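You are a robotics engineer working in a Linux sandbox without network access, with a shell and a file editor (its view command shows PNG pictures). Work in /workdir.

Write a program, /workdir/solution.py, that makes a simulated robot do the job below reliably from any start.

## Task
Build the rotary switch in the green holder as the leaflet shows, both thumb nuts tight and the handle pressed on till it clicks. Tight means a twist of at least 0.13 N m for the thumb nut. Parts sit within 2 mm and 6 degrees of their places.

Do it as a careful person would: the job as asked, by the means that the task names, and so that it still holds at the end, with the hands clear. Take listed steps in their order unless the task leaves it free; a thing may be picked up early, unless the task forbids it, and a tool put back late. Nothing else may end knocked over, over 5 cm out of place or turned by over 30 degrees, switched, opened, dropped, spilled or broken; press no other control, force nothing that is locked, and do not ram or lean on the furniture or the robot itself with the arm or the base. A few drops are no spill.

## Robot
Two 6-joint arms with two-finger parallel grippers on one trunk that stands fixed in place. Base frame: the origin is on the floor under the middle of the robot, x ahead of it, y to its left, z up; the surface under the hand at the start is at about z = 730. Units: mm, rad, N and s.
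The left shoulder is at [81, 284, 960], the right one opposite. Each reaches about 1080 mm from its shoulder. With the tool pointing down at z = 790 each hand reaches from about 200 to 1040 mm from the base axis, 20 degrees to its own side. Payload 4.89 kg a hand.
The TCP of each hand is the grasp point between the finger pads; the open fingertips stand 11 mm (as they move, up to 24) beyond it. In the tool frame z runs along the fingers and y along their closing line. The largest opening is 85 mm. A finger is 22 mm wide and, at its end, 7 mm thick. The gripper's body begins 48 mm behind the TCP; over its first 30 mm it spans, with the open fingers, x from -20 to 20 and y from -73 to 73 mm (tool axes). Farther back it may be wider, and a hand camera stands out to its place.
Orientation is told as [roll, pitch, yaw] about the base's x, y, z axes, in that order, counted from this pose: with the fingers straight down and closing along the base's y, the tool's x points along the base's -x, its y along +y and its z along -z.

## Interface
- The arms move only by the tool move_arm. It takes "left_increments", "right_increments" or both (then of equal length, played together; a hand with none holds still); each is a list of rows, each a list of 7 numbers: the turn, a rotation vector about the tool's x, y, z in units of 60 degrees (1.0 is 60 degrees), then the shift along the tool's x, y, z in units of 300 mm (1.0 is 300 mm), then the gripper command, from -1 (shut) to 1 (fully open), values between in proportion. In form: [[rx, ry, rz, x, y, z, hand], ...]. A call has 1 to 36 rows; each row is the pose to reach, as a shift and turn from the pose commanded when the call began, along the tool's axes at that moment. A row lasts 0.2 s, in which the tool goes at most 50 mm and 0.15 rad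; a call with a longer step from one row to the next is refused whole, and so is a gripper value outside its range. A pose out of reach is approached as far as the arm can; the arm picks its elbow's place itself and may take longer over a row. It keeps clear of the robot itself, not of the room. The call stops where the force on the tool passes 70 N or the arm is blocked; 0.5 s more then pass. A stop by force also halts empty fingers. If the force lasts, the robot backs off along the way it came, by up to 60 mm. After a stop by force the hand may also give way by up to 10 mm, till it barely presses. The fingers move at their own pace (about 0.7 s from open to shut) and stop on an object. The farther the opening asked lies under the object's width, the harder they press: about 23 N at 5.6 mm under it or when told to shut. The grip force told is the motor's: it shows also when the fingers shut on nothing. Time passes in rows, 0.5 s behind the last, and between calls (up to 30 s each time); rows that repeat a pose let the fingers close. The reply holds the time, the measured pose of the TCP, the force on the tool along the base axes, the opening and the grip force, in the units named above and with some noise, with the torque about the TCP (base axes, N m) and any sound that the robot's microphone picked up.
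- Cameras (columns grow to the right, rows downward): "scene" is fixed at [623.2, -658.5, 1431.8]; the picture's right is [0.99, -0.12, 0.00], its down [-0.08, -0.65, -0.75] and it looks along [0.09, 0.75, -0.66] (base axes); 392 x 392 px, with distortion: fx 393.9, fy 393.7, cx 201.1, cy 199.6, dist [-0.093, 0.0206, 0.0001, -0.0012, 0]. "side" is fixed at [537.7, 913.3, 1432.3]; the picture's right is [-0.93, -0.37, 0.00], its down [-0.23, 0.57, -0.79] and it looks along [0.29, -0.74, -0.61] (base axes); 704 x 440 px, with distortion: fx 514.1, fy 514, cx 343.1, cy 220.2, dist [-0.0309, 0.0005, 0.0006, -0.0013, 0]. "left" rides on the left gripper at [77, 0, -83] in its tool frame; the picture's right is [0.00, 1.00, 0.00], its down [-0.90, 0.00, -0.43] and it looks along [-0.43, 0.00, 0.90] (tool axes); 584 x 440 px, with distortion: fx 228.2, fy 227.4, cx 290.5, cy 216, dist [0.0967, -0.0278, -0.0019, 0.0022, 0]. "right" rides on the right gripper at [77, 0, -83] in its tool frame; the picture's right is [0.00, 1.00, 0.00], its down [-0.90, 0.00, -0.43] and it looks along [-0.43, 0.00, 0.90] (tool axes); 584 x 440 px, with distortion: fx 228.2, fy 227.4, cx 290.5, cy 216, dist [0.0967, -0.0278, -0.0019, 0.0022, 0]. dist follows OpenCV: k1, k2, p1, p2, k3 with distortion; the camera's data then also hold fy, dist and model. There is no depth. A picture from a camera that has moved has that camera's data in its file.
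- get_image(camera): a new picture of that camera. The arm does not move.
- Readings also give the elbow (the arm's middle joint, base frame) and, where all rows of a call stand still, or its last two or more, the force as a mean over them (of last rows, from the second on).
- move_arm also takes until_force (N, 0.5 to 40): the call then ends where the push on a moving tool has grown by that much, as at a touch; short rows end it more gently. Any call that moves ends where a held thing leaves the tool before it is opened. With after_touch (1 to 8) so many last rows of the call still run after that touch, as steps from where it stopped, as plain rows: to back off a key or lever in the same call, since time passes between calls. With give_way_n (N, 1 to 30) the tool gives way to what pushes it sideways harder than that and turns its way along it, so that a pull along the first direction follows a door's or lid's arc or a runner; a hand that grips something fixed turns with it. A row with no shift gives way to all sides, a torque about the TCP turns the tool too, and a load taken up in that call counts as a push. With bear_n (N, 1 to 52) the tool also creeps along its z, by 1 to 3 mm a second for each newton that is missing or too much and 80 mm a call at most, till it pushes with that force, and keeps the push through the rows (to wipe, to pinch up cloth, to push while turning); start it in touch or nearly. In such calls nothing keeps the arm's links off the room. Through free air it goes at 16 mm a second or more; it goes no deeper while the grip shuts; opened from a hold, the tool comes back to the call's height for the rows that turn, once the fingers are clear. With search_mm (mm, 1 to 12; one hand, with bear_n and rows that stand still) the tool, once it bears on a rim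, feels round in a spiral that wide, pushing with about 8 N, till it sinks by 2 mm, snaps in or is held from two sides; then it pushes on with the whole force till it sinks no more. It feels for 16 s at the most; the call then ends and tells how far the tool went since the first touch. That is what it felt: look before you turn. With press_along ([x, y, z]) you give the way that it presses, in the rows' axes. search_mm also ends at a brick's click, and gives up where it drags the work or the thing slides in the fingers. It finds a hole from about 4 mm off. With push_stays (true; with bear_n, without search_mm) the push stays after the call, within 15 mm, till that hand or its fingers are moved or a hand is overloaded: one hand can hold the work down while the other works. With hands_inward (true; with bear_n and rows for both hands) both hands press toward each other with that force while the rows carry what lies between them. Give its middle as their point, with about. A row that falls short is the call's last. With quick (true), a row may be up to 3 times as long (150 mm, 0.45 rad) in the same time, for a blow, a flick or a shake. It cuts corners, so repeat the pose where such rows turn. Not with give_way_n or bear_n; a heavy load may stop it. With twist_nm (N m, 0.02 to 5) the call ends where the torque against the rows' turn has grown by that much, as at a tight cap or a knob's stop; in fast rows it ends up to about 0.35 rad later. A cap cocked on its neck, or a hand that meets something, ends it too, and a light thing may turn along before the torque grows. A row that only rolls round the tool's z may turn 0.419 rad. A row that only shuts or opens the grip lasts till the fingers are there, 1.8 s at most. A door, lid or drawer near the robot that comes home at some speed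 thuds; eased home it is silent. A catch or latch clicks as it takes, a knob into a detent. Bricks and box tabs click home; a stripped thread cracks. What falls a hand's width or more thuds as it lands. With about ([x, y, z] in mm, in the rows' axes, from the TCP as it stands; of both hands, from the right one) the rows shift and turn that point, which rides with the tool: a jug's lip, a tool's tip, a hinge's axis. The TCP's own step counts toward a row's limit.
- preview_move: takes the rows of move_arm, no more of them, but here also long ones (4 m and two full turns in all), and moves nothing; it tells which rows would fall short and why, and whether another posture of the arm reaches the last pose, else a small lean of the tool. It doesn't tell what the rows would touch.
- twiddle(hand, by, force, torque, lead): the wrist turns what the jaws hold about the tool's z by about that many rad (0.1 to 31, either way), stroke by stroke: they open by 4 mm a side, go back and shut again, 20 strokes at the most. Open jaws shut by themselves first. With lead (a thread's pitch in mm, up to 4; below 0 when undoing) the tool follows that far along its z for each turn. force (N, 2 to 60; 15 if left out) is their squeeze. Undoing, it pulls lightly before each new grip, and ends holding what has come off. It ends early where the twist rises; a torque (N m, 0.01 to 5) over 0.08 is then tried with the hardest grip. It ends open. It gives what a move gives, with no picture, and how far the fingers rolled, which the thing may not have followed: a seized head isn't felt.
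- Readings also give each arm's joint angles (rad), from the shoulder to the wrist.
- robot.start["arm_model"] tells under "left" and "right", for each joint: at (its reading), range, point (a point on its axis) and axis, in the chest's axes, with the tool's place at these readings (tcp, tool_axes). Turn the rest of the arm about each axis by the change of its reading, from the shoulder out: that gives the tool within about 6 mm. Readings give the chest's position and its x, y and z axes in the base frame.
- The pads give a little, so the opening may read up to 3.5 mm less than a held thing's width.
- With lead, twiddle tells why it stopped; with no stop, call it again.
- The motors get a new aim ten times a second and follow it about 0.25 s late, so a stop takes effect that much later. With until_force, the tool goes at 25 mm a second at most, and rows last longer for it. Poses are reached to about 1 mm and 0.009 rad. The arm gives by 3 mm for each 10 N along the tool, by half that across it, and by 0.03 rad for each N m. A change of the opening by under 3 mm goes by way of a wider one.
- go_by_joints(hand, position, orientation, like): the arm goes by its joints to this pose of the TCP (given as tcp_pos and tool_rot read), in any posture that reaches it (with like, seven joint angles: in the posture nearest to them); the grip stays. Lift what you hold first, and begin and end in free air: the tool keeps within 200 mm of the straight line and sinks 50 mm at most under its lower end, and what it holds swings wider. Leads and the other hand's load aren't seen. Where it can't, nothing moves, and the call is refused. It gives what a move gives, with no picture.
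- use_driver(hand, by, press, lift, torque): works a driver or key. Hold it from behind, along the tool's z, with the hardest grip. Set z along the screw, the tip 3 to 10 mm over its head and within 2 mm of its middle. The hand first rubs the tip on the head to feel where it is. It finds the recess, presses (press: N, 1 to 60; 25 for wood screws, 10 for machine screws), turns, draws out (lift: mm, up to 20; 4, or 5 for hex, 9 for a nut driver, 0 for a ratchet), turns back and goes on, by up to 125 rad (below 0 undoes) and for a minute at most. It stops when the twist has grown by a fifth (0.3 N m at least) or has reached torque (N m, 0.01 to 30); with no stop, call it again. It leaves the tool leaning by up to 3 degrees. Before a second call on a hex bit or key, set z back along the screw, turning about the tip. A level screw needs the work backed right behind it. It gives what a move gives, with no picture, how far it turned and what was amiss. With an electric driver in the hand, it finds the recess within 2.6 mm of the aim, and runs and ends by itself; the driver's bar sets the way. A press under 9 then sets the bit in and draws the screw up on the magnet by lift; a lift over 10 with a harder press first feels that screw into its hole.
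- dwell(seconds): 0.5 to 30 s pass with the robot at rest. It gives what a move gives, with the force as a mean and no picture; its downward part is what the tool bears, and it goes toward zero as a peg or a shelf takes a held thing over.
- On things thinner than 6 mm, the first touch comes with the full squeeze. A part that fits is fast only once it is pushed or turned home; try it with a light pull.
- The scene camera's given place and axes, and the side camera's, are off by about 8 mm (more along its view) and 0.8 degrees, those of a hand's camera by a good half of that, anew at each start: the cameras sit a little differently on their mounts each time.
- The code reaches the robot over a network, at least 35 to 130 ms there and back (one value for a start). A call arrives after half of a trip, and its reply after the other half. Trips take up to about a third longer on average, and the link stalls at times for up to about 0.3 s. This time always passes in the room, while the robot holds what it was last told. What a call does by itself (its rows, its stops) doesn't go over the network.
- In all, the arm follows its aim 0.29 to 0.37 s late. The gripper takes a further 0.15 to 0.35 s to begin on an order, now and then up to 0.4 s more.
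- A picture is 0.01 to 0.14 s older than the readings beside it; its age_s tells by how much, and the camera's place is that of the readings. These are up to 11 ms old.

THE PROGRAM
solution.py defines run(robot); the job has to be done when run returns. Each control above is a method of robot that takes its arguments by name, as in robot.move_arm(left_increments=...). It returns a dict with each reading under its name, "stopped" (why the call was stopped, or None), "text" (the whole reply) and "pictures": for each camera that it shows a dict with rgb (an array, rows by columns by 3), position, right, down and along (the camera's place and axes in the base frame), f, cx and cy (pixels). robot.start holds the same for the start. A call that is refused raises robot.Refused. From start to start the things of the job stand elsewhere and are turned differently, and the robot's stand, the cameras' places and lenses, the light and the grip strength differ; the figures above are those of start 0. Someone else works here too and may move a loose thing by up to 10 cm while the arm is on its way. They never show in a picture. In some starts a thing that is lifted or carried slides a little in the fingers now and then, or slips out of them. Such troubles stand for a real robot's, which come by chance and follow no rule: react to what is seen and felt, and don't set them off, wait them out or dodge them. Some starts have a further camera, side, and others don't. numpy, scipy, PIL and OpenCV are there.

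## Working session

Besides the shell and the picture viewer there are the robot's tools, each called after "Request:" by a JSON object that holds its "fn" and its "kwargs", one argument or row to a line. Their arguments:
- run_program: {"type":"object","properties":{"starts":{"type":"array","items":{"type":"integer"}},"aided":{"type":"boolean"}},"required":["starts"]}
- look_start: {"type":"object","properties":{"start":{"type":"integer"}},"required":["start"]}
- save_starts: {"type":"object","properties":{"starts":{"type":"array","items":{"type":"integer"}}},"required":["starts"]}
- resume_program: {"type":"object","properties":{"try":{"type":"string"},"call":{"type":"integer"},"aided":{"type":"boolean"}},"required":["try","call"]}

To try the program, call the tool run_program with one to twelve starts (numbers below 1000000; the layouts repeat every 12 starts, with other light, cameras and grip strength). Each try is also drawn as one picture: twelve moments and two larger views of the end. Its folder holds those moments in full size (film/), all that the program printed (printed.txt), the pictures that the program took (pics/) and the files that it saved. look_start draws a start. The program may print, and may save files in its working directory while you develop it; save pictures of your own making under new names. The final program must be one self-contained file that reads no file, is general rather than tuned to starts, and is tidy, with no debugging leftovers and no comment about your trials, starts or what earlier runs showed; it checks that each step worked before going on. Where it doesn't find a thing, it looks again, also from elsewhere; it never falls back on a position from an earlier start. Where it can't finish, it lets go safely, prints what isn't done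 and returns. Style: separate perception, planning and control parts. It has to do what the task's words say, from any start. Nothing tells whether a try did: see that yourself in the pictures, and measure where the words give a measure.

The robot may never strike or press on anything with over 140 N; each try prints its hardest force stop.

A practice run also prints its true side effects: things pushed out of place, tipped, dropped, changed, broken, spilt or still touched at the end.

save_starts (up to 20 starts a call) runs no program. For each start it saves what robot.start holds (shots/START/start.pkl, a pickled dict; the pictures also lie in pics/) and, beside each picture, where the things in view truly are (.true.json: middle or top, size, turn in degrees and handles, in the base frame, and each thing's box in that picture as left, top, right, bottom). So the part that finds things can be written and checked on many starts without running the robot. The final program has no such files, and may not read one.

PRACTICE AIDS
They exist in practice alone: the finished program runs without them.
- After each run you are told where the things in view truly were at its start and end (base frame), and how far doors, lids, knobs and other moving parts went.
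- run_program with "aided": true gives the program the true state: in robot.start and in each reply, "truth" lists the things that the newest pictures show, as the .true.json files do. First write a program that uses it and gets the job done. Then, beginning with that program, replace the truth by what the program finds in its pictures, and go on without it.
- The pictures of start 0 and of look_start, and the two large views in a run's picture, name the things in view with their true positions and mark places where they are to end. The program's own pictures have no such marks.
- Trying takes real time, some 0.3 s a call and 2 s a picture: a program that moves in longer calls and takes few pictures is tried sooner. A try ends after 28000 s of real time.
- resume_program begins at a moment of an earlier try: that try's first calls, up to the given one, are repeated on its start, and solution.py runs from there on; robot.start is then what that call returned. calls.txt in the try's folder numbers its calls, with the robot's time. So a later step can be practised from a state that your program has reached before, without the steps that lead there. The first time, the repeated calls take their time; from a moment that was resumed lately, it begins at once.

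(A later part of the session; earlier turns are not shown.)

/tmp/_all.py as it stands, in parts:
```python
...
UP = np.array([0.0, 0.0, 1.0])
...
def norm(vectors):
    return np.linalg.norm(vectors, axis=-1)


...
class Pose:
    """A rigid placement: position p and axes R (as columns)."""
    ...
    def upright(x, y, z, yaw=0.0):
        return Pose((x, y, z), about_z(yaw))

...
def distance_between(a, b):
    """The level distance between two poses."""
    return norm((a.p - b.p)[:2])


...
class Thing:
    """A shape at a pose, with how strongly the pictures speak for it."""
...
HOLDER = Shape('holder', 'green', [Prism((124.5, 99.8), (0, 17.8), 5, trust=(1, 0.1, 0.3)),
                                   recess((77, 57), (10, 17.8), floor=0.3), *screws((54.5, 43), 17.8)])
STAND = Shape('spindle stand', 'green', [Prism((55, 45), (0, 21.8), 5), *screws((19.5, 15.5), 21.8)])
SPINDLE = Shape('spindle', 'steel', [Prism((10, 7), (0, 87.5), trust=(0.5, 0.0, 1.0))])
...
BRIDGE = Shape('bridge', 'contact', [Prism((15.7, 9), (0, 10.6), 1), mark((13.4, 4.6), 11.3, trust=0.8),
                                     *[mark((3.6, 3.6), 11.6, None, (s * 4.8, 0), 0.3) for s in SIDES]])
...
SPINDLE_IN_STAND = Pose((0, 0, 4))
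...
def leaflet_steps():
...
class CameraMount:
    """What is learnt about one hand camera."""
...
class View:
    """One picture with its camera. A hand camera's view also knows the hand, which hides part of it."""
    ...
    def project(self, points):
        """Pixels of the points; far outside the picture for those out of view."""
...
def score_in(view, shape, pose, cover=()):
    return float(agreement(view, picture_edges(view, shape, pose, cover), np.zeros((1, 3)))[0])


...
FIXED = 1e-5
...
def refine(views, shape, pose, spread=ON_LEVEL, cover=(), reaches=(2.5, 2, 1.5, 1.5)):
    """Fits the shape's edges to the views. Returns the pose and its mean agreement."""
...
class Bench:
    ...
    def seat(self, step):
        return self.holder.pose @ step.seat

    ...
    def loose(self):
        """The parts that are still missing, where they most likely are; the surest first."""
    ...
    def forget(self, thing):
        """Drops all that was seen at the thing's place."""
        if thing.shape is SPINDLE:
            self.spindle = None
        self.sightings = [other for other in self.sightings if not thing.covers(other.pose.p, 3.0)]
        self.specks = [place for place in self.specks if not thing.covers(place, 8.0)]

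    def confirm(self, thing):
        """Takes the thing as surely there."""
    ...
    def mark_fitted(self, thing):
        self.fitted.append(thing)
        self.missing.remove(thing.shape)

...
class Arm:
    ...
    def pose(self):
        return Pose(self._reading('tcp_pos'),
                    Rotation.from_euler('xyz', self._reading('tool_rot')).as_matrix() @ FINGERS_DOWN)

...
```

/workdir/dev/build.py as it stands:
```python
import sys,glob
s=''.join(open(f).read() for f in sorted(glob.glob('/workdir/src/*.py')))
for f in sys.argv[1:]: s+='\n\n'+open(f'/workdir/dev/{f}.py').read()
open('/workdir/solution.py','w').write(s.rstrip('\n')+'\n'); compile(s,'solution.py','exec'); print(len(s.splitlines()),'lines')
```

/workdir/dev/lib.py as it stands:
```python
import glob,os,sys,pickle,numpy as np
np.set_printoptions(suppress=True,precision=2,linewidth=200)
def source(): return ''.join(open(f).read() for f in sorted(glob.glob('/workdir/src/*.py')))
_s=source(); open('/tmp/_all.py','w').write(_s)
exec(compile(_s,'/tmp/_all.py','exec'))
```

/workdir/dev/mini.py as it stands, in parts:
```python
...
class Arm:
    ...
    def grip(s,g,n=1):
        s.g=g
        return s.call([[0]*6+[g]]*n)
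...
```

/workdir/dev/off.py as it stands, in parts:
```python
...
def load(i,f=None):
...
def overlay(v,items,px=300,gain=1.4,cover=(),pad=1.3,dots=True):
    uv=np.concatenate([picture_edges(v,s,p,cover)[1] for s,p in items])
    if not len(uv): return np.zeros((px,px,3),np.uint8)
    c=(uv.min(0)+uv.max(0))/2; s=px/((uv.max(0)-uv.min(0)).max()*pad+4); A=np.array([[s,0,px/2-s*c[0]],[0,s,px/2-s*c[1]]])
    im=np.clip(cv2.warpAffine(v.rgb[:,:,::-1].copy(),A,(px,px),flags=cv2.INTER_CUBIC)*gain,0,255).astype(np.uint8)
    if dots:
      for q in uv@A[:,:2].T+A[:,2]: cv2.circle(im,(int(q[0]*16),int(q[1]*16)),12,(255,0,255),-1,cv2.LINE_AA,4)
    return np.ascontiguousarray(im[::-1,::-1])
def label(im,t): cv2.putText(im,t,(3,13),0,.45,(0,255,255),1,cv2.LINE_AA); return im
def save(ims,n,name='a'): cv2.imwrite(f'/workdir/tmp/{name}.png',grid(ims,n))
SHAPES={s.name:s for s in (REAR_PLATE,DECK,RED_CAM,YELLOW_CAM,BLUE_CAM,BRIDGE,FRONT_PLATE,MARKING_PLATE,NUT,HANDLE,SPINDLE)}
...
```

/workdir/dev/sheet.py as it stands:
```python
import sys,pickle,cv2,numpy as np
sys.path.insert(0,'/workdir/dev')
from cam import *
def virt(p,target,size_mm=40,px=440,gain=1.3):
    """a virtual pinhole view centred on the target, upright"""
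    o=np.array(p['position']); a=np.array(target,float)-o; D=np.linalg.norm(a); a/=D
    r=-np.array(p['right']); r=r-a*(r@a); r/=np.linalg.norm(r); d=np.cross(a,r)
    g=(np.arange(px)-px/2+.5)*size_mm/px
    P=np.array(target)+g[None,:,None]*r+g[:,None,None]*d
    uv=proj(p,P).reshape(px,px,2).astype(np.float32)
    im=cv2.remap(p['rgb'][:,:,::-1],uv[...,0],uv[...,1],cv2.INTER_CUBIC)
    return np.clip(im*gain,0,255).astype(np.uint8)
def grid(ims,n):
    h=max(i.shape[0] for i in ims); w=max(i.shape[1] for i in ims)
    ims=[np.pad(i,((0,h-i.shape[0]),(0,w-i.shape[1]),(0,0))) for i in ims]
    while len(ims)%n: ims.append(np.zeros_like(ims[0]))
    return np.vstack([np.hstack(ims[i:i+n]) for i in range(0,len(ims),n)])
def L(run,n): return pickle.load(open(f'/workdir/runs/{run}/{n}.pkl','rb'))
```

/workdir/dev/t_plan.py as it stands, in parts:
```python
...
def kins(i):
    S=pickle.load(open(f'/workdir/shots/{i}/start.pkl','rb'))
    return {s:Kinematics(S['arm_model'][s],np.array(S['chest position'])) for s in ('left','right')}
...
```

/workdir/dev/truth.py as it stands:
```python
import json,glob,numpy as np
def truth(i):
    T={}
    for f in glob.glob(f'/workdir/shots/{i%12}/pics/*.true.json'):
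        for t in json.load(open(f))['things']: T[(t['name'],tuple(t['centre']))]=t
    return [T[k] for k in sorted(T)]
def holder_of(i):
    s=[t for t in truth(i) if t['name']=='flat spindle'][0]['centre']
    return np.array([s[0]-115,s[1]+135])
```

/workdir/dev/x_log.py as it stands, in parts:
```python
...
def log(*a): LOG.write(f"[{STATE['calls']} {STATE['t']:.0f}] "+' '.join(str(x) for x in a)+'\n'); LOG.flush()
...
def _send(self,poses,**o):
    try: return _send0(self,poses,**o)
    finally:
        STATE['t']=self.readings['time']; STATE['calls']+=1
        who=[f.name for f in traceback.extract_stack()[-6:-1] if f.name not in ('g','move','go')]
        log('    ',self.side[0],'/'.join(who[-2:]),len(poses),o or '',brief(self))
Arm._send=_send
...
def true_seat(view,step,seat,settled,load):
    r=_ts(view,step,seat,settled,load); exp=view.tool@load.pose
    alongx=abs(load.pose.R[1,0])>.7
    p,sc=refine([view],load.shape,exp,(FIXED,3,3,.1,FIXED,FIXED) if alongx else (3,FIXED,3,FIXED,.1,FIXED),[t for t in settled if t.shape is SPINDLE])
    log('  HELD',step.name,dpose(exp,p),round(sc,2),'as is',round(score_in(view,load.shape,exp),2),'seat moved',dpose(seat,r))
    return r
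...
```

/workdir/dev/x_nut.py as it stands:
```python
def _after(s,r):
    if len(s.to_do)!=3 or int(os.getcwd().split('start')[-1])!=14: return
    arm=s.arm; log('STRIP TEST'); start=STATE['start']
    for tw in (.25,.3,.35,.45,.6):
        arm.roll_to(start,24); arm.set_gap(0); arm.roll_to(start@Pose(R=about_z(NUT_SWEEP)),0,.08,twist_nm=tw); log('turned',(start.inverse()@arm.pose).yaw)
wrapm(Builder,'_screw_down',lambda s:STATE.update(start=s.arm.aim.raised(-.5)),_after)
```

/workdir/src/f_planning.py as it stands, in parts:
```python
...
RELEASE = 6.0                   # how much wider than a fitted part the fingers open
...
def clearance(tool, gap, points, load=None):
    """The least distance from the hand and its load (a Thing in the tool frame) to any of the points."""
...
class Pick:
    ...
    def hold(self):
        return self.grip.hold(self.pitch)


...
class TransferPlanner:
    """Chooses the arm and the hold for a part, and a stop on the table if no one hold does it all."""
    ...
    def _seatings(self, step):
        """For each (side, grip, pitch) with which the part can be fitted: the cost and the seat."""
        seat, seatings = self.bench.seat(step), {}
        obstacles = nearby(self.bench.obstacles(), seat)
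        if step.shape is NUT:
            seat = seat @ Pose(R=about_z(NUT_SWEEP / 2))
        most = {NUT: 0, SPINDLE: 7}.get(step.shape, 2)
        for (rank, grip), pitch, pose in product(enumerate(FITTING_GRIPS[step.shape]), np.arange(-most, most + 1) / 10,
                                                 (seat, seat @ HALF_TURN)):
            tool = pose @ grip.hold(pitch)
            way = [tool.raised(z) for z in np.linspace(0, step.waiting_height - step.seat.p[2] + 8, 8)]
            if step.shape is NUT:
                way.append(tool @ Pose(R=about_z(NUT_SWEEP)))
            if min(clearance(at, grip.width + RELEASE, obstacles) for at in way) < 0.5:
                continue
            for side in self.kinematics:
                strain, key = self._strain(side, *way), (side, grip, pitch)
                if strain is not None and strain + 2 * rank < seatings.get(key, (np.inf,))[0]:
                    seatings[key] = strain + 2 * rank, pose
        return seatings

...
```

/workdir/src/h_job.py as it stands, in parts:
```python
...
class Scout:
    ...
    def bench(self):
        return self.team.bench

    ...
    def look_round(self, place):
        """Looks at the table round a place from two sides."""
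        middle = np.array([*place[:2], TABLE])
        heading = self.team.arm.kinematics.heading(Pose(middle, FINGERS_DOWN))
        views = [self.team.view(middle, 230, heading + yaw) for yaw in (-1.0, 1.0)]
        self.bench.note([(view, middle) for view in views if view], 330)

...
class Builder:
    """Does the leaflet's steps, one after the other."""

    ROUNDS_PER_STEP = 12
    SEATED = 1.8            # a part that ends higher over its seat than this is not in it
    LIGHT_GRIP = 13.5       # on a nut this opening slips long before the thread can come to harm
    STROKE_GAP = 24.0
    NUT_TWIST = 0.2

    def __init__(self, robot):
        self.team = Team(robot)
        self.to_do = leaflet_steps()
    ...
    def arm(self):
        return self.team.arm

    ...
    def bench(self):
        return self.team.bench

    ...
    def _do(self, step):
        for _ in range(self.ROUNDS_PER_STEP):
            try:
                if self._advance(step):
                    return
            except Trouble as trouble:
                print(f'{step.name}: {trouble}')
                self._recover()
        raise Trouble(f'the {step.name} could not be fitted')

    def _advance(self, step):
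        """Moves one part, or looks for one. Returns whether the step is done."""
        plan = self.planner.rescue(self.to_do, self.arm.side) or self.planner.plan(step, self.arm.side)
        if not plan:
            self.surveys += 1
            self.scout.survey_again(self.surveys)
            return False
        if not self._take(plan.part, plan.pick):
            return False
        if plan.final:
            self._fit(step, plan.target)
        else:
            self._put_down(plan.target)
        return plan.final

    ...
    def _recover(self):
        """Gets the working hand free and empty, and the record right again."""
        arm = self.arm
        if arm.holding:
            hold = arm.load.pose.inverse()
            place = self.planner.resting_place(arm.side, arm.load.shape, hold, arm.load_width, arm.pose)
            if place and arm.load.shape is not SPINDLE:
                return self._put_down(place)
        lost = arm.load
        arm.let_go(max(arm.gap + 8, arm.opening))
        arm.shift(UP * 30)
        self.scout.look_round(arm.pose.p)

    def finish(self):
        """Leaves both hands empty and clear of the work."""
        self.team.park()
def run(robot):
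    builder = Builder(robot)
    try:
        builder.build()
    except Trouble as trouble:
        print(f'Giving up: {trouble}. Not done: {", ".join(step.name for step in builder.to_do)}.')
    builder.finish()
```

```bash
cd /workdir; python - <<'E'
p='/workdir/src/f_planning.py'; s=open(p).read()
s=s.replace('''            if min(clearance(at, grip.width + RELEASE, obstacles) for at in way) < 0.5:''','''            if min(clearance(at, grip.width + extra, obstacles) for at in way for extra in (0, RELEASE)) < 0.5:''')
open(p,'w').write(s)
p='/workdir/src/h_job.py'; s=open(p).read()
s=s.replace('''        self.scout.look_round(arm.pose.p)
''','''        self.scout.look_round(arm.pose.p)
        if lost and lost.shape is SPINDLE:
            self.bench.confirm(Thing(SPINDLE, self.bench.stand.pose @ SPINDLE_IN_STAND))
''')
s=s.replace('''            self.surveys += 1
''','''            self.surveys += 1
            if self.surveys > 1:
                raise SystemError
''')
s=s.replace("    except Trouble as trouble:\n        print(f'Giving","    except (Trouble, SystemError) as trouble:\n        print(f'Giving")
s=s.replace("ROUNDS_PER_STEP = 12","ROUNDS_PER_STEP = 6")
open(p,'w').write(s)
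p='/workdir/dev/x_log.py'; s=open(p).read()
s=s.replace("(FIXED,3,3,.1,FIXED,FIXED) if alongx else (3,FIXED,3,FIXED,.1,FIXED)","(FIXED,3,FIXED,.1,FIXED,FIXED) if alongx else (3,FIXED,FIXED,FIXED,.1,FIXED)")
s=s.replace("len(poses),o or '',","len(poses),{k:v for k,v in o.items() if k!='press_along'} or '',")
open(p,'w').write(s)
E
sed -i 's/!=14/!=26/' dev/x_nut.py
cd dev; python - <<'E'
from t_plan import *
B=bench(2); K=kins(2); P=TransferPlanner(K,B)
for st in leaflet_steps():
    S=P._seatings(st); print(st.name,sorted({(k[1].along,k[1].offset,float(k[2]),round(float(norm(((v[1]@k[1].hold(k[2])).p-B.holder.pose.p)[:2])))) for k,v in S.items() if k[0]=='left'}))
    part=[p for p in B.loose() if p.shape is st.shape][0]; B.forget(part); B.mark_fitted(Thing(st.shape,B.seat(st)))
E
```

```text
rear plate [('y', 0.0, -0.2, 6), ('y', 0.0, -0.1, 3), ('y', 0.0, 0.0, 0), ('y', 0.0, 0.1, 3), ('y', 0.0, 0.2, 6)]
spindle [('x', 0.0, -0.7, 9), ('x', 0.0, -0.6, 8), ('x', 0.0, -0.5, 7), ('x', 0.0, -0.4, 6), ('x', 0.0, -0.3, 4), ('x', 0.0, -0.2, 3), ('x', 0.0, -0.1, 1), ('x', 0.0, 0.0, 0), ('x', 0.0, 0.1, 1), ('x', 0.0, 0.2, 3), ('x', 0.0, 0.3, 4), ('x', 0.0, 0.4, 6), ('x', 0.0, 0.5, 7), ('x', 0.0, 0.6, 8), ('x', 0.0, 0.7, 9)]
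deck 1 [('y', 0.0, -0.2, 2), ('y', 0.0, -0.1, 1), ('y', 0.0, 0.0, 0), ('y', 0.0, 0.1, 1), ('y', 0.0, 0.2, 2)]
red cam [('y', 0.0, -0.2, 3), ('y', 0.0, -0.1, 1), ('y', 0.0, 0.0, 0), ('y', 0.0, 0.1, 1), ('y', 0.0, 0.2, 3)]
bridge 1 [('x', -6.5, -0.1, 24), ('x', -6.5, 0.0, 26), ('x', -6.5, 0.1, 27), ('x', -6.5, 0.2, 28), ('x', 6.5, -0.2, 28), ('x', 6.5, -0.1, 27), ('x', 6.5, 0.0, 26), ('x', 6.5, 0.1, 24)]
bridge 2 [('x', -6.5, -0.1, 24), ('x', -6.5, 0.0, 25), ('x', -6.5, 0.1, 27), ('x', -6.5, 0.2, 28), ('x', 6.5, -0.2, 28), ('x', 6.5, -0.1, 27), ('x', 6.5, 0.0, 25), ('x', 6.5, 0.1, 24)]
deck 2 [('y', 0.0, -0.2, 2), ('y', 0.0, -0.1, 1), ('y', 0.0, 0.0, 0), ('y', 0.0, 0.1, 1), ('y', 0.0, 0.2, 2)]
yellow cam [('x', 0.0, -0.2, 3), ('x', 0.0, -0.1, 1), ('x', 0.0, 0.0, 0), ('x', 0.0, 0.1, 1), ('x', 0.0, 0.2, 3), ('y', 0.0, -0.2, 3), ('y', 0.0, -0.1, 1), ('y', 0.0, 0.0, 0), ('y', 0.0, 0.1, 1), ('y', 0.0, 0.2, 3)]
bridge 3 [('x', -6.5, -0.2, 23), ('x', -6.5, -0.1, 24), ('x', -6.5, 0.0, 26), ('x', -6.5, 0.1, 27), ('x', -6.5, 0.2, 28), ('x', 6.5, -0.2, 28), ('x', 6.5, -0.1, 27), ('x', 6.5, 0.0, 26), ('x', 6.5, 0.1, 24), ('x', 6.5, 0.2, 23)]
bridge 4 [('x', -6.5, -0.2, 23), ('x', -6.5, -0.1, 24), ('x', -6.5, 0.0, 25), ('x', -6.5, 0.1, 27), ('x', -6.5, 0.2, 28), ('x', 6.5, -0.2, 28), ('x', 6.5, -0.1, 27), ('x', 6.5, 0.0, 25), ('x', 6.5, 0.1, 24), ('x', 6.5, 0.2, 23)]
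deck 3 [('y', 0.0, -0.2, 2), ('y', 0.0, -0.1, 1), ('y', 0.0, 0.0, 0), ('y', 0.0, 0.1, 1), ('y', 0.0, 0.2, 2)]
blue cam [('y', 0.0, -0.2, 3), ('y', 0.0, -0.1, 1), ('y', 0.0, 0.0, 0), ('y', 0.0, 0.1, 1), ('y', 0.0, 0.2, 3)]
bridge 5 [('x', -6.5, -0.2, 23), ('x', -6.5, -0.1, 24), ('x', -6.5, 0.0, 26), ('x', -6.5, 0.1, 27), ('x', -6.5, 0.2, 28), ('x', 6.5, -0.2, 28), ('x', 6.5, -0.1, 27), ('x', 6.5, 0.0, 26), ('x', 6.5, 0.1, 24), ('x', 6.5, 0.2, 23)]
bridge 6 [('x', -6.5, -0.2, 23), ('x', -6.5, -0.1, 24), ('x', -6.5, 0.0, 25), ('x', -6.5, 0.1, 27), ('x', -6.5, 0.2, 28), ('x', 6.5, -0.2, 28), ('x', 6.5, -0.1, 27), ('x', 6.5, 0.0, 25), ('x', 6.5, 0.1, 24), ('x', 6.5, 0.2, 23)]
front plate [('y', 0.0, -0.2, 2), ('y', 0.0, -0.1, 1), ('y', 0.0, 0.0, 0), ('y', 0.0, 0.1, 1), ('y', 0.0, 0.2, 2)]
thumb nut 1 [('y', 0.0, 0.0, 31)]
thumb nut 2 [('y', 0.0, 0.0, 31)]
marking plate [('y', 0.0, -0.2, 2), ('y', 0.0, -0.1, 1), ('y', 0.0, 0.0, 0), ('y', 0.0, 0.1, 1), ('y', 0.0, 0.2, 2)]
handle [('y', 0.0, -0.2, 3), ('y', 0.0, -0.1, 1), ('y', 0.0, 0.0, 0), ('y', 0.0, 0.1, 1), ('y', 0.0, 0.2, 3)]
```

```bash
cd /workdir/dev; python build.py x_log x_nut
```

```text
1786 lines
```

Request:
{"fn": "run_program", "kwargs": {
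  "starts": [24,26,27,28,31,34]
}}

```text
start 24: the program ran to its end; ended at 802 s after 346 calls; force stops 0; side effects: none; picture: runs/017_start24/film.png
truly, at the start (base frame, mm): rear plate middle [935.0, 50.0, 771.0], turned 5.0 degrees; flat spindle middle [955.0, -30.0, 778.0], turned -90.0 degrees; contact deck middle [708.0, 185.0, 737.0], turned 130.0 degrees; red cam middle [969.0, 144.0, 735.0], turned 146.0 degrees; contact bridge middle [766.0, 355.0, 735.0], turned 19.0 degrees; contact bridge middle [891.0, -202.0, 735.0], turned -154.0 degrees; contact deck middle [830.0, 462.0, 737.0], turned 13.0 degrees; yellow cam middle [689.0, 9.0, 735.0], turned -154.0 degrees; contact bridge middle [699.0, -164.0, 735.0], turned -95.0 degrees; contact bridge middle [985.0, -131.0, 735.0], turned 76.0 degrees; contact deck middle [882.0, 282.0, 737.0], turned -133.0 degrees; blue cam middle [833.0, -7.0, 735.0], turned -33.0 degrees; contact bridge middle [754.0, -15.0, 735.0], turned 95.0 degrees; contact bridge middle [641.0, -97.0, 735.0], turned 67.0 degrees; front plate middle [976.0, 531.0, 738.0], turned -42.0 degrees; marking plate middle [582.0, 276.0, 734.0], turned -152.0 degrees
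truly, at the end (base frame, mm): rear plate middle [840.0, 105.0, 781.0], turned -90.0 degrees; flat spindle middle [840.0, 105.0, 789.0], turned -90.0 degrees; contact deck middle [841.0, 105.0, 795.0], turned 90.0 degrees; red cam middle [840.0, 105.0, 774.0], turned 90.0 degrees; contact bridge middle [821.0, 104.0, 774.0], turned 90.0 degrees; contact bridge middle [821.0, 105.0, 789.0], turned -90.0 degrees; contact deck middle [840.0, 104.0, 765.0], turned -90.0 degrees; yellow cam middle [840.0, 105.0, 789.0], turned -90.0 degrees; contact bridge middle [858.0, 104.0, 789.0], turned 89.0 degrees; contact bridge middle [985.0, -131.0, 735.0], turned 76.0 degrees; contact deck middle [840.0, 105.0, 780.0], turned 90.0 degrees; blue cam middle [839.0, 105.0, 804.0], turned -90.0 degrees; contact bridge middle [859.0, 105.0, 774.0], turned -90.0 degrees; contact bridge middle [645.0, -95.0, 735.0], turned 71.0 degrees; front plate middle [976.0, 531.0, 738.0], turned -42.0 degrees; marking plate middle [582.0, 276.0, 734.0], turned -152.0 degrees
bridge 5: the fingers shut to 0.1 mm on the bridge
bridge 5: the fingers shut to 0.1 mm on the bridge
bridge 5: the fingers shut to 0.0 mm on the bridge
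bridge 5: the fingers shut to 0.0 mm on the bridge
Giving up: the bridge 5 could not be fitted. Not done: bridge 5, bridge 6, front plate, thumb nut 1, thumb nut 2, marking plate, handle.

start 26: the program ran to its end; ended at 987 s after 434 calls; force stops 0; side effects: none; picture: runs/017_start26/film.png
truly, at the start (base frame, mm): rear plate middle [706.0, 354.0, 771.0], turned 150.0 degrees; flat spindle middle [755.0, -80.0, 778.0], turned -90.0 degrees; contact deck middle [573.0, 352.0, 737.0], turned 46.0 degrees; red cam middle [670.0, 199.0, 735.0], turned 89.0 degrees; contact bridge middle [563.0, -116.0, 735.0], turned -67.0 degrees; contact bridge middle [349.0, -163.0, 735.0], turned -50.0 degrees; contact deck middle [755.0, 41.0, 737.0], turned 13.0 degrees; yellow cam middle [583.0, -354.0, 735.0], turned 126.0 degrees; contact bridge middle [866.0, -223.0, 735.0], turned 52.0 degrees; contact bridge middle [595.0, -100.0, 735.0], turned 151.0 degrees; contact deck middle [831.0, 441.0, 737.0], turned 80.0 degrees; blue cam middle [537.0, -190.0, 735.0], turned 43.0 degrees; contact bridge middle [384.0, -251.0, 735.0], turned 59.0 degrees; contact bridge middle [537.0, -35.0, 735.0], turned -147.0 degrees; front plate middle [743.0, 202.0, 738.0], turned 161.0 degrees; marking plate middle [540.0, 67.0, 734.0], turned -75.0 degrees
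truly, at the end (base frame, mm): rear plate middle [640.0, 55.0, 781.0], turned 90.0 degrees; flat spindle middle [640.0, 55.0, 789.0], turned -90.0 degrees; contact deck middle [640.0, 56.0, 780.0], turned -90.0 degrees; red cam middle [640.0, 55.0, 774.0], turned 90.0 degrees; contact bridge middle [622.0, 56.0, 774.0], turned -90.0 degrees; contact bridge middle [660.0, 55.0, 804.0], turned -90.0 degrees; contact deck middle [641.0, 56.0, 765.0], turned -90.0 degrees; yellow cam middle [640.0, 55.0, 789.0], turned 90.0 degrees; contact bridge middle [621.0, 55.0, 805.0], turned -90.0 degrees; contact bridge middle [659.0, 56.0, 789.0], turned -90.0 degrees; contact deck middle [641.0, 55.0, 795.0], turned -90.0 degrees; blue cam middle [640.0, 55.0, 804.0], turned -90.0 degrees; contact bridge middle [622.0, 56.0, 789.0], turned -90.0 degrees; contact bridge middle [659.0, 56.0, 774.0], turned 90.0 degrees; front plate middle [743.0, 202.0, 738.0], turned 161.0 degrees; marking plate middle [540.0, 67.0, 734.0], turned -75.0 degrees
bridge 4: the bridge left the fingers
bridge 6: the fingers shut to 0.0 mm on the bridge
bridge 6: the bridge left the fingers
Giving up: . Not done: bridge 6, front plate, thumb nut 1, thumb nut 2, marking plate, handle.

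start 27: the program ran to its end; ended at 1455 s after 668 calls; force stops 0; side effects: none; picture: runs/017_start27/film.png
truly, at the start (base frame, mm): rear plate middle [598.0, 310.0, 771.0], turned -65.0 degrees; flat spindle middle [905.0, 20.0, 778.0], turned -90.0 degrees; contact deck middle [902.0, 517.0, 737.0], turned -168.0 degrees; red cam middle [928.0, 234.0, 735.0], turned 139.0 degrees; contact bridge middle [811.0, -46.0, 735.0], turned -156.0 degrees; contact bridge middle [893.0, 140.0, 735.0], turned 20.0 degrees; contact deck middle [656.0, 134.0, 737.0], turned 142.0 degrees; yellow cam middle [882.0, -80.0, 735.0], turned 107.0 degrees; contact bridge middle [740.0, -153.0, 735.0], turned 158.0 degrees; contact bridge middle [601.0, 45.0, 735.0], turned 45.0 degrees; contact deck middle [756.0, 338.0, 737.0], turned 31.0 degrees; blue cam middle [976.0, -170.0, 735.0], turned -38.0 degrees; contact bridge middle [760.0, 62.0, 735.0], turned 98.0 degrees; contact bridge middle [858.0, 279.0, 735.0], turned -105.0 degrees; front plate middle [893.0, 349.0, 738.0], turned -160.0 degrees; marking plate middle [877.0, 90.0, 734.0], turned 105.0 degrees
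truly, at the end (base frame, mm): rear plate middle [790.0, 155.0, 781.0], turned -90.0 degrees; flat spindle middle [790.0, 155.0, 789.0], turned -90.0 degrees; contact deck middle [790.0, 156.0, 765.0], turned 90.0 degrees; red cam middle [790.0, 155.0, 774.0], turned 90.0 degrees; contact bridge middle [772.0, 155.0, 789.0], turned -90.0 degrees; contact bridge middle [809.0, 154.0, 789.0], turned -90.0 degrees; contact deck middle [791.0, 155.0, 795.0], turned 90.0 degrees; contact bridge middle [771.0, 156.0, 774.0], turned -90.0 degrees; contact bridge middle [772.0, 155.0, 804.0], turned 90.0 degrees; contact deck middle [791.0, 155.0, 780.0], turned -90.0 degrees; contact bridge middle [808.0, 156.0, 774.0], turned -90.0 degrees; contact bridge middle [810.0, 155.0, 804.0], turned -90.0 degrees; front plate middle [790.0, 155.0, 811.0], turned 90.0 degrees; marking plate middle [790.0, 155.0, 818.0], turned -90.0 degrees; thumb nut middle [790.0, 124.0, 820.0], turned -128.0 degrees; thumb nut middle [790.0, 186.0, 820.0], turned 13.0 degrees
bridge 6: the bridge met something over its place
thumb nut 2: the thumb nut left the fingers
handle: the fingers shut to 13.3 mm on the handle
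handle: the fingers shut to 13.0 mm on the handle
handle: the fingers shut to 13.4 mm on the handle
handle: the fingers shut to 13.4 mm on the handle
handle: the fingers shut to 13.4 mm on the handle
handle: the fingers shut to 13.1 mm on the handle
Giving up: the handle could not be fitted. Not done: handle.

start 28: the program ran to its end; ended at 1481 s after 666 calls; force stops 0; side effects: none; picture: runs/017_start28/film.png
truly, at the start (base frame, mm): rear plate middle [609.0, 206.0, 771.0], turned -39.0 degrees; flat spindle middle [905.0, -180.0, 778.0], turned -90.0 degrees; contact deck middle [905.0, -22.0, 737.0], turned 42.0 degrees; red cam middle [975.0, -314.0, 735.0], turned 9.0 degrees; contact bridge middle [795.0, -199.0, 735.0], turned -15.0 degrees; contact bridge middle [838.0, -273.0, 735.0], turned 57.0 degrees; contact deck middle [756.0, 257.0, 737.0], turned 163.0 degrees; yellow cam middle [1045.0, -316.0, 735.0], turned -145.0 degrees; contact bridge middle [853.0, -147.0, 735.0], turned 84.0 degrees; contact bridge middle [683.0, -19.0, 735.0], turned -58.0 degrees; contact deck middle [875.0, 302.0, 737.0], turned -63.0 degrees; blue cam middle [899.0, 53.0, 735.0], turned 108.0 degrees; contact bridge middle [836.0, 76.0, 735.0], turned 85.0 degrees; contact bridge middle [789.0, -268.0, 735.0], turned 94.0 degrees; front plate middle [673.0, 92.0, 738.0], turned -117.0 degrees; marking plate middle [846.0, 156.0, 734.0], turned -72.0 degrees
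truly, at the end (base frame, mm): rear plate middle [790.0, -46.0, 781.0], turned 90.0 degrees; flat spindle middle [790.0, -45.0, 789.0], turned -90.0 degrees; contact deck middle [790.0, -46.0, 795.0], turned 91.0 degrees; red cam middle [790.0, -46.0, 774.0], turned 89.0 degrees; contact bridge middle [809.0, -46.0, 804.0], turned 91.0 degrees; contact bridge middle [809.0, -46.0, 774.0], turned -92.0 degrees; contact deck middle [790.0, -46.0, 780.0], turned 89.0 degrees; yellow cam middle [790.0, -46.0, 789.0], turned -90.0 degrees; contact bridge middle [771.0, -45.0, 774.0], turned -92.0 degrees; contact bridge middle [809.0, -46.0, 789.0], turned 90.0 degrees; contact deck middle [789.0, -46.0, 765.0], turned -91.0 degrees; blue cam middle [790.0, -45.0, 804.0], turned 90.0 degrees; contact bridge middle [772.0, -46.0, 789.0], turned 89.0 degrees; contact bridge middle [771.0, -46.0, 804.0], turned 91.0 degrees; front plate middle [790.0, -46.0, 811.0], turned -91.0 degrees; marking plate middle [789.0, -46.0, 818.0], turned -91.0 degrees
handle: the fingers shut to 12.9 mm on the handle
handle: the fingers shut to 13.0 mm on the handle
handle: the fingers shut to 13.2 mm on the handle
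handle: the fingers shut to 13.0 mm on the handle
handle: the fingers shut to 13.4 mm on the handle
handle: the fingers shut to 13.1 mm on the handle
Giving up: the handle could not be fitted. Not done: handle.

start 31: the program ran to its end; ended at 1442 s after 661 calls; force stops 0; side effects: none; picture: runs/017_start31/film.png
truly, at the start (base frame, mm): rear plate middle [670.0, 134.0, 771.0], turned -41.0 degrees; flat spindle middle [905.0, -130.0, 778.0], turned -90.0 degrees; contact deck middle [593.0, 270.0, 737.0], turned -60.0 degrees; red cam middle [653.0, -15.0, 735.0], turned -4.0 degrees; contact bridge middle [808.0, -113.0, 735.0], turned -157.0 degrees; contact bridge middle [707.0, -59.0, 735.0], turned 165.0 degrees; contact deck middle [821.0, 269.0, 737.0], turned -53.0 degrees; yellow cam middle [783.0, -374.0, 735.0], turned -95.0 degrees; contact bridge middle [675.0, -168.0, 735.0], turned 12.0 degrees; contact bridge middle [858.0, -80.0, 735.0], turned 46.0 degrees; contact deck middle [1048.0, 318.0, 737.0], turned 43.0 degrees; blue cam middle [690.0, 44.0, 735.0], turned 144.0 degrees; contact bridge middle [814.0, -153.0, 735.0], turned -48.0 degrees; contact bridge middle [880.0, 17.0, 735.0], turned 46.0 degrees; front plate middle [777.0, 160.0, 738.0], turned 84.0 degrees; marking plate middle [933.0, 239.0, 734.0], turned -101.0 degrees
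truly, at the end (base frame, mm): rear plate middle [790.0, 5.0, 781.0], turned 90.0 degrees; flat spindle middle [790.0, 5.0, 789.0], turned -91.0 degrees; contact deck middle [790.0, 6.0, 780.0], turned -90.0 degrees; red cam middle [790.0, 5.0, 774.0], turned -91.0 degrees; contact bridge middle [808.0, 6.0, 804.0], turned -90.0 degrees; contact bridge middle [770.0, 5.0, 789.0], turned 90.0 degrees; contact deck middle [791.0, 6.0, 765.0], turned -91.0 degrees; yellow cam middle [790.0, 5.0, 789.0], turned -91.0 degrees; contact bridge middle [809.0, 5.0, 774.0], turned -91.0 degrees; contact bridge middle [808.0, 6.0, 789.0], turned 90.0 degrees; contact deck middle [789.0, 5.0, 795.0], turned -90.0 degrees; blue cam middle [790.0, 5.0, 804.0], turned 89.0 degrees; contact bridge middle [771.0, 6.0, 804.0], turned -90.0 degrees; contact bridge middle [771.0, 6.0, 774.0], turned -90.0 degrees; front plate middle [791.0, 5.0, 811.0], turned 90.0 degrees; marking plate middle [791.0, 5.0, 818.0], turned 90.0 degrees
handle: the fingers shut to 13.2 mm on the handle
handle: the fingers shut to 13.4 mm on the handle
handle: the fingers shut to 13.4 mm on the handle
handle: the fingers shut to 12.8 mm on the handle
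handle: the fingers shut to 12.7 mm on the handle
handle: the fingers shut to 12.8 mm on the handle
Giving up: the handle could not be fitted. Not done: handle.

start 34: the program ran to its end; ended at 1585 s after 682 calls; force stops 0; side effects: none; picture: runs/017_start34/film.png
truly, at the start (base frame, mm): rear plate middle [681.0, 119.0, 771.0], turned 95.0 degrees; flat spindle middle [955.0, -180.0, 778.0], turned -90.0 degrees; contact deck middle [728.0, -17.0, 737.0], turned -95.0 degrees; red cam middle [670.0, -121.0, 735.0], turned 67.0 degrees; contact bridge middle [699.0, -307.0, 735.0], turned 59.0 degrees; contact bridge middle [600.0, -148.0, 735.0], turned 2.0 degrees; contact deck middle [868.0, 117.0, 737.0], turned -135.0 degrees; yellow cam middle [940.0, -118.0, 735.0], turned 151.0 degrees; contact bridge middle [955.0, -274.0, 735.0], turned 53.0 degrees; contact bridge middle [985.0, -123.0, 735.0], turned 40.0 degrees; contact deck middle [828.0, 308.0, 737.0], turned -129.0 degrees; blue cam middle [865.0, -177.0, 735.0], turned -15.0 degrees; contact bridge middle [843.0, -431.0, 735.0], turned 177.0 degrees; contact bridge middle [866.0, -278.0, 735.0], turned -118.0 degrees; front plate middle [968.0, 79.0, 738.0], turned -78.0 degrees; marking plate middle [719.0, 209.0, 734.0], turned 37.0 degrees
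truly, at the end (base frame, mm): rear plate middle [840.0, -45.0, 781.0], turned 91.0 degrees; flat spindle middle [840.0, -45.0, 789.0], turned -90.0 degrees; contact deck middle [840.0, -45.0, 765.0], turned -89.0 degrees; red cam middle [840.0, -45.0, 774.0], turned 91.0 degrees; contact bridge middle [821.0, -45.0, 789.0], turned 91.0 degrees; contact bridge middle [859.0, -45.0, 774.0], turned 91.0 degrees; contact deck middle [839.0, -44.0, 795.0], turned 91.0 degrees; yellow cam middle [840.0, -45.0, 789.0], turned 91.0 degrees; contact bridge middle [822.0, -45.0, 774.0], turned 91.0 degrees; contact bridge middle [821.0, -45.0, 804.0], turned 91.0 degrees; contact deck middle [840.0, -45.0, 780.0], turned -89.0 degrees; blue cam middle [840.0, -45.0, 804.0], turned 90.0 degrees; contact bridge middle [858.0, -44.0, 804.0], turned 91.0 degrees; contact bridge middle [859.0, -45.0, 789.0], turned 91.0 degrees; front plate middle [839.0, -45.0, 811.0], turned 91.0 degrees; marking plate middle [719.0, 209.0, 734.0], turned 37.0 degrees
rear plate: the fingers shut to 12.8 mm on the handle
rear plate: the fingers shut to 13.3 mm on the handle
deck 2: the deck does not go into its seat
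yellow cam: the yellow cam did not come to rest on the table
deck 3: the deck left the fingers
thumb nut 1: the thumb nut left the fingers
thumb nut 2: the fingers shut to 19.3 mm on the thumb nut
thumb nut 2: the fingers shut to 19.1 mm on the thumb nut
thumb nut 2: the fingers shut to 19.0 mm on the thumb nut
thumb nut 2: the fingers shut to 19.1 mm on the thumb nut
thumb nut 2: the fingers shut to 13.1 mm on the thumb nut
thumb nut 2: the fingers shut to 13.3 mm on the thumb nut
Giving up: the thumb nut 2 could not be fitted. Not done: thumb nut 2, marking plate, handle.
```

```bash
cd /workdir/runs; for d in 017_*; do echo $d $(stat -c %y $d/v/001* $d/log.txt | cut -c12-19); done; cat > /workdir/dev/lg.sh <<'E'
#!/bin/bash
# lg.sh run pattern nlines [occurrence]
awk -v p="$2" -v k="${4:-1}" '$0~p{c++} c>=k' /workdir/runs/$1*/log.txt | grep -v -E "/settle|^\S+ \S+      [a-z ]+ \[.* yaw" | sed -E 's/ T \[[^]]*\]//; s/; the commanded pose is now the measured one//; s/ +/ /g; s/\[ /[/g' | cut -c1-${W:-200} | head -$3
E
chmod +x /workdir/dev/lg.sh; cd /workdir/dev; ./lg.sh 017_start24 "STEP bridge 5" 32
```

```text
017_start24 20:55:47 21:12:47
017_start26 20:56:18 21:17:11
017_start27 20:55:47 21:30:21
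017_start28 20:55:46 21:31:34
017_start31 20:55:48 21:27:49
017_start34 20:56:18 21:27:15
[293 668] STEP bridge 5 cpu 80
[293 668] TAKE bridge [641.32 -96.64 730. ] yaw 66.6 0.38 left Grip(along='x', width=16, tip=5.5, offset=-6.5, pivot=10.0) pitch 0.0 open 38
[294 675] l _take/travel 24 p [636.6 -93.9 787.6] F [0.3 -0.4 0.8] gap 37.9 0.1 
[295 675] LOOK 063_bridge5_look_at
[295 675] SEEN ('bridge', '[0.11 -7.61 -0. ] [0. 0. 0.22]', 0.45)
[295 675] STEP bridge 5 cpu 80
[295 675] TAKE bridge [634.29 -93.71 730. ] yaw -113.2 1.0 left Grip(along='x', width=16, tip=5.5, offset=-6.5, pivot=10.0) pitch 0.0 open 38
[296 678] l _take/travel 12 p [629.2 -91.2 786.9] F [-0.3 -0.6 0.5] gap 37.9 0.1 
[297 678] LOOK 064_bridge5_look_at
[297 678] SEEN ('bridge', '[-0.06 -1.05 0. ] [-0. -0. 0.2]', 0.5)
[299 682] l _take/feel 3 {'until_force': 6} p [627. -90.7 760.1] F [-0.1 0.5 -0.1] gap 37.9 0.1 
[300 683] l _take/set_gap 1 p [627. -90.7 760.1] F [0.3 -0.2 -0.2] gap 0.1 23.7 
[300 683] RECOVER Trouble('the fingers shut to 0.1 mm on the bridge')
[301 685] l let_go/set_gap 1 p [627. -90.7 760.1] F [-0.5 0.8 0.1] gap 8.3 0.1 
[302 686] l _recover/shift 5 p [627.6 -91.6 789.6] F [0.1 -0.9 -0.3] gap 8.3 0.0 
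[303 691] l view/travel 20 p [628.9 -144. 874.8] F [-0.1 -0.3 0.7] gap 85.1 0.0 
[304 691] LOOK 065_bridge5_look_round
[305 697] l view/travel 26 p [674.7 -70.4 875.4] F [0.7 0. 0.6] gap 85.1 0.0 
[306 697] LOOK 066_bridge5_look_round
[306 697] NOTE leaflet [168. 46.5 4.5] 0.64 stand [954.68 -30.4 730. ] yaw 89.8
[306 697] STEP bridge 5 cpu 85
[306 697] TAKE bridge [633.34 -93.24 730. ] yaw -113.0 1.0 left Grip(along='x', width=16, tip=5.5, offset=-6.5, pivot=10.0) pitch 0.0 open 38
[307 706] l _take/travel 17 p [627. -89.4 789.7] F [0. 0.3 0.3] gap 37.7 0.1 
[308 706] LOOK 067_bridge5_look_at
[308 706] SEEN ('bridge', '[-0.38 0.32 0. ] [-0. 0. 1.18]', 0.47)
[310 710] l _take/feel 3 {'until_force': 6} p [628.1 -91.7 760.4] F [-0.2 -0.9 0.1] gap 37.7 0.0 
[312 712] l _take/set_gap 1 p [627.4 -90.7 759.2] F [-0.1 -0.4 -0.4] gap 0.1 25.0 
[312 712] RECOVER Trouble('the fingers shut to 0.1 mm on the bridge')
[313 714] l let_go/set_gap 1 p [627.4 -90.7 759.3] F [0.7 -0.1 0.3] gap 8.1 0.0 
[314 715] l _recover/shift 5 p [627.1 -91.9 788.6] F [-0.8 -0.4 0.5] gap 8.1 0.1 
[315 720] l view/travel 20 p [627.3 -144.3 876.2] F [1.4 -0.3 0. ] gap 85.4 0.0 
[316 720] LOOK 068_bridge5_look_round
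```

```bash
cd /workdir/dev; cat > show.py <<'E'
from off import *
ALL={s.name:s for s in (*SHAPES.values(),HOLDER,STAND)}
def things(L): return [Thing(ALL.get(n) or next(s for s in EVERY if s.name==n),Pose(p,R),sc) for n,p,R,sc in L or []]
EVERY=[v for v in globals().values() if isinstance(v,Shape)]
def pvf(f):
    p=pickle.load(open(f,'rb')); m=CameraMount(); a=p['mount']; p['rgb']=cv2.imdecode(p['png'],1)
    m.told=Pose(a[0],a[1]); m.offset=a[2]; m.correction=Pose(a[3],a[4]); v=View(p,m,p['gap']); v.raw=p; v.name=os.path.basename(f)[:-4]
    v.settled=things(p['settled']); v.loose=things(p['loose']); v.load=(things(p['load']) or [None])[0]; v.run=f.split('/')[-3]
    return v
def pvs(run,name): return [pvf(f) for f in sorted(glob.glob(f'/workdir/runs/{run}*/v/{name}*.pkl'))]
def pv(run,name): return pvs(run,name)[0]
def crop(v,z=2,box=(170,140,410,380),gain=1.3):
    im=v.rgb[box[1]:box[3],box[0]:box[2],::-1][::-1,::-1]
    return label(np.ascontiguousarray(np.clip(cv2.resize(im,None,fx=z,fy=z,interpolation=cv2.INTER_CUBIC)*gain,0,255).astype(np.uint8)),v.run[-2:]+' '+v.name)
def around(v,p,r=40,px=300,gain=1.3):
    c=v.project(np.array([p]))[0]; s=px/(2*r); A=np.array([[-s,0,px/2+s*c[0]],[0,-s,px/2+s*c[1]]])
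    return label(np.clip(cv2.warpAffine(v.rgb[:,:,::-1].copy(),A,(px,px),flags=cv2.INTER_CUBIC)*gain,0,255).astype(np.uint8),v.run[-2:]+' '+v.name)
if __name__=='__main__':
    save([crop(v,1.6) for a in sys.argv[1:] for v in pvs(*a.split('/'))],4)
E
python - <<'E'
from show import *
v=pv('017_start24','063'); T=Pose.upright(641.3,-96.6,730,np.radians(66.6)); F=Pose.upright(634.29,-93.71,730,np.radians(66.8))
print(score_in(v,BRIDGE,T),refine([v],BRIDGE,T)[1],score_in(v,BRIDGE,F))
ims=[around(v,T.p+UP*5,30),overlay(v,[(BRIDGE,T)],pad=2.2),overlay(v,[(BRIDGE,F)],pad=2.2),around(pv('017_start24','064'),T.p+UP*5,30),around(pv('017_start24','065'),T.p+UP*5,20)]
save(ims,5)
E
```

```text
0.37007131618336075 0.39092904525936095 0.4472307893003713
```

View /workdir/tmp/a.png

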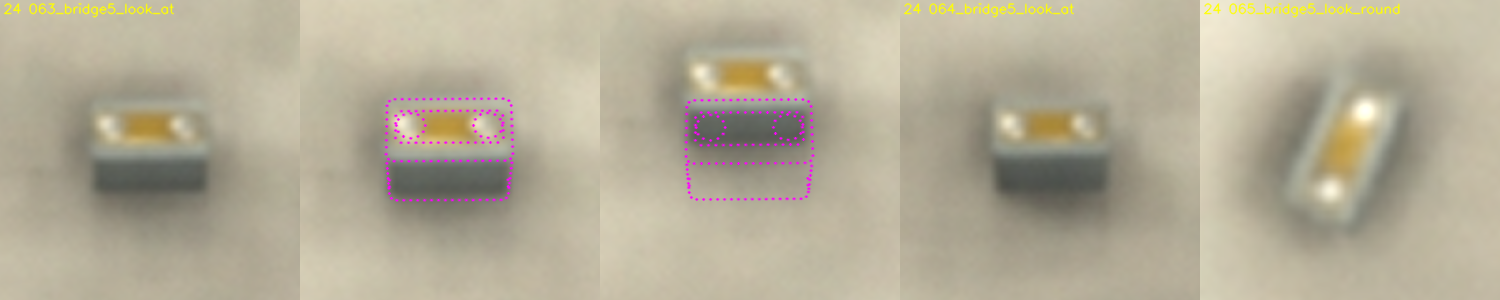

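```bash
cd /workdir/dev; python - <<'E'
from show import *
ims=[]
for r in ('016_start14','017_start24','017_start26','017_start27','017_start28','017_start31','017_start34'):
    for v in pvs(r,'*bridge*look_at')[:6]:
        b=min([t for t in v.loose if t.shape is BRIDGE],key=lambda t:distance_between(t.pose,v.tool))
        ims.append(around(v,b.pose.p+UP*5,24,140,1.2))
save(ims,11)
E
./lg.sh 017_start26 "STEP bridge 4" 24;  ./lg.sh 017_start26 "STEP bridge 6" 44
```

```text
[256 560] STEP bridge 4 cpu 82
[256 560] TAKE bridge [866.57 -222.78 730. ] yaw 52.2 0.5 right Grip(along='x', width=16, tip=5.5, offset=-6.5, pivot=10.0) pitch 0.1 open 38
[257 567] r _take/travel 27 p [876.2 -231.5 793.9] F [0. -0.6 -0.3] gap 37.7 0.1 
[258 567] LOOK 057_bridge4_look_at
[258 567] SEEN ('bridge', '[0.1 0.55 0. ] [0. -0. -0.01]', 0.62)
[261 571] r _take/feel 3 {'until_force': 6} p [870. -227.3 761. ] F [0.2 -0.4 -0.1] gap 37.7 0.2 
[267 577] r _take/set_gap 1 p [872.5 -227.5 761.4] F [-0.5 0.3 0.8] gap 16.2 26.5 
[268 579] r _take/shift 3 p [872.1 -226.5 774.4] F [0.6 -0.5 0.3] gap 0.1 21.9 stopped in row 3 (right hand): the held thing left the tool
[268 579] RECOVER Trouble('the bridge left the fingers')
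[269 580] r let_go/set_gap 1 p [872.1 -226.5 774.4] F [0.3 -0.7 -0.9] gap 7.9 0.0 
[270 582] r _recover/shift 5 p [872.4 -225.5 806.4] F [-0.5 0. -1.2] gap 7.9 0.1 
[271 588] r view/travel 25 p [894.6 -257.9 861.1] F [0.1 0.2 1. ] gap 84.7 0.0 
[272 591] r view/travel 13 p [904.4 -267.4 877.5] F [-0.3 0.5 0.9] gap 84.7 0.0 
[273 591] LOOK 058_bridge4_look_round
[274 597] r view/travel 26 p [868.3 -187.9 880.2] F [0.4 -0.2 0.5] gap 84.7 0.0 
[275 597] LOOK 059_bridge4_look_round
[275 597] NOTE leaflet [181.5 -1.5 4.5] 0.73 stand [755.27 -80.28 730. ] yaw 90.0
[275 597] STEP bridge 4 cpu 88
[275 597] TAKE bridge [384.07 -250.92 730. ] yaw 59.1 0.5 right Grip(along='x', width=16, tip=5.5, offset=-6.5, pivot=10.0) pitch 0.0 open 38
[276 610] r _take/travel 33 p [387.1 -254.6 792.2] F [-0.2 0.4 -0.5] gap 38.4 0.2 
[277 610] LOOK 060_bridge4_look_at
[277 610] SEEN ('bridge', '[0.06 0.44 -0. ] [-0. 0. 0.04]', 0.47)
[279 614] r _take/feel 3 {'until_force': 6} p [389.9 -255.3 760.7] F [0.2 0.4 -0.4] gap 37.9 0.0 
[281 616] r _take/set_gap 1 p [389.2 -253.9 759.9] F [0.5 0. 0. ] gap 15.9 27.1 
[361 776] STEP bridge 6 cpu 92
[361 776] TAKE bridge [836.94 -211.8 730. ] yaw 74.6 0.32 right Grip(along='x', width=16, tip=5.5, offset=-6.5, pivot=10.0) pitch 0.2 open 30
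[362 782] l park/travel 24 p [467.3 389.3 1024.1] F [-0.5 -0.5 -0.3] gap 85.2 0.0 
[363 785] l park/travel 11 p [419.9 470.4 1050.9] F [1. 0.8 0.6] gap 85.2 0.1 
[364 793] r _take/travel 30 p [820.8 -210.1 871.4] F [0.9 -0.3 0.1] gap 29.6 0.0 
[365 794] r _take/travel 6 p [819.4 -209.5 789.9] F [0.5 1.3 -0.9] gap 29.6 0.0 
[366 794] LOOK 072_bridge6_look_at
[366 794] SEEN ('bridge', '[-0.1 -2.43 -0. ] [0. 0. -0.11]', 0.42)
[368 798] r _take/feel 3 {'until_force': 6} p [826.5 -207.3 762.7] F [0.3 -0.3 0.5] gap 29.6 0.1 
[370 800] r _take/set_gap 1 p [825. -207.8 761.9] F [-0.5 0.4 -0.1] gap 0.0 21.7 
[370 800] RECOVER Trouble('the fingers shut to 0.0 mm on the bridge')
[371 802] r let_go/set_gap 1 p [825. -207.7 762.1] F [-0.4 -0.1 0.8] gap 7.7 0.0 
[372 803] r _recover/shift 5 p [825. -207.9 792.2] F [-0.2 0.7 0.6] gap 7.7 0.1 
[373 807] r view/travel 16 p [856.8 -249.6 877.5] F [1. 0.2 -0.3] gap 85.3 0.0 
[374 807] LOOK 073_bridge6_look_round
[375 813] r view/travel 26 p [833.8 -165.8 880.1] F [0.2 0. 0.6] gap 85.3 0.2 
[376 813] LOOK 074_bridge6_look_round
[376 813] NOTE leaflet [181.5 -1.5 4.5] 0.73 stand [755.27 -80.28 730. ] yaw 90.0
[376 813] STEP bridge 6 cpu 97
[376 813] TAKE bridge [834.62 -211.06 730. ] yaw -105.5 1.0 right Grip(along='x', width=16, tip=5.5, offset=-6.5, pivot=10.0) pitch 0.1 open 30
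[377 824] r _take/travel 22 p [824.3 -210.5 786.1] F [-0.6 -0.3 -0.4] gap 29.8 0.1 
[378 824] LOOK 075_bridge6_look_at
[378 824] SEEN ('bridge', '[4.39 1.92 -0. ] [0. 0. 3.86]', 0.37)
[378 824] STEP bridge 6 cpu 98
[378 824] TAKE bridge [835.3 -215.81 730. ] yaw -101.6 1.0 right Grip(along='x', width=16, tip=5.5, offset=-6.5, pivot=10.0) pitch 0.1 open 38
[379 828] r _take/travel 12 p [822.4 -213.7 791. ] F [-0.2 1.1 -0.4] gap 38.2 0.1 
[380 828] LOOK 076_bridge6_look_at
[380 828] SEEN ('bridge', '[-0.19 0.08 0. ] [-0. -0. -0.3]', 0.37)
[382 831] r _take/feel 3 {'until_force': 6} p [826.8 -214.2 759. ] F [0.1 0.2 0.5] gap 38.2 0.0 
[388 836] r _take/set_gap 1 p [828.4 -213.8 760.9] F [0. -0.6 0.1] gap 16.0 27.1 
[389 838] r _take/shift 3 p [828.6 -215.1 775.2] F [-0.9 0.3 -0.4] gap 16.0 26.4 
[390 844] r _fit/travel 27 p [612.8 53.8 875.2] F [1.1 -0.1 0.2] gap 16.0 26.8 
[391 844] LOOK 077_bridge6_fit
[391 844] HELD bridge 6 [-0. 0.35 0.01] [7.95 -0. 0. ] 0.31 as is 0.21 seat moved [0.83 -0.43 0. ] [-0. 0. -1.18]
[392 847] r _slide_in/feel 3 {'until_force': 6} p [614.1 53.9 835.9] F [-0.2 -0.7 0.2] gap 16.0 26.9 
[396 850] over [-0.49 0.29 6.58]
[397 851] r _slide_in/feel 3 {'until_force': 6} p [613.2 55.6 835.5] F [-0.4 0.8 3.6] gap 0.1 17.2 stopped in row 2 (right hand): force
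[397 851] RECOVER Trouble('the bridge left the fingers')
[398 853] r let_go/set_gap 1 p [613.2 55.5 835.5] F [0.2 0.7 -0.1] gap 7.9 0.0 
[399 854] r _recover/shift 5 p [611.9 55.7 863.1] F [0.6 -1. -0.5] gap 7.9 0.2 
[400 859] r view/travel 13 p [658.3 28.9 873.2] F [-0.6 -1. -0.4] gap 85.2 0.1 
[401 859] LOOK 078_bridge6_look_round
[402 865] r view/travel 26 p [613.8 107.3 874.4] F [0.6 0.1 -0.3] gap 84.7 0.0 
[403 865] LOOK 079_bridge6_look_round
```

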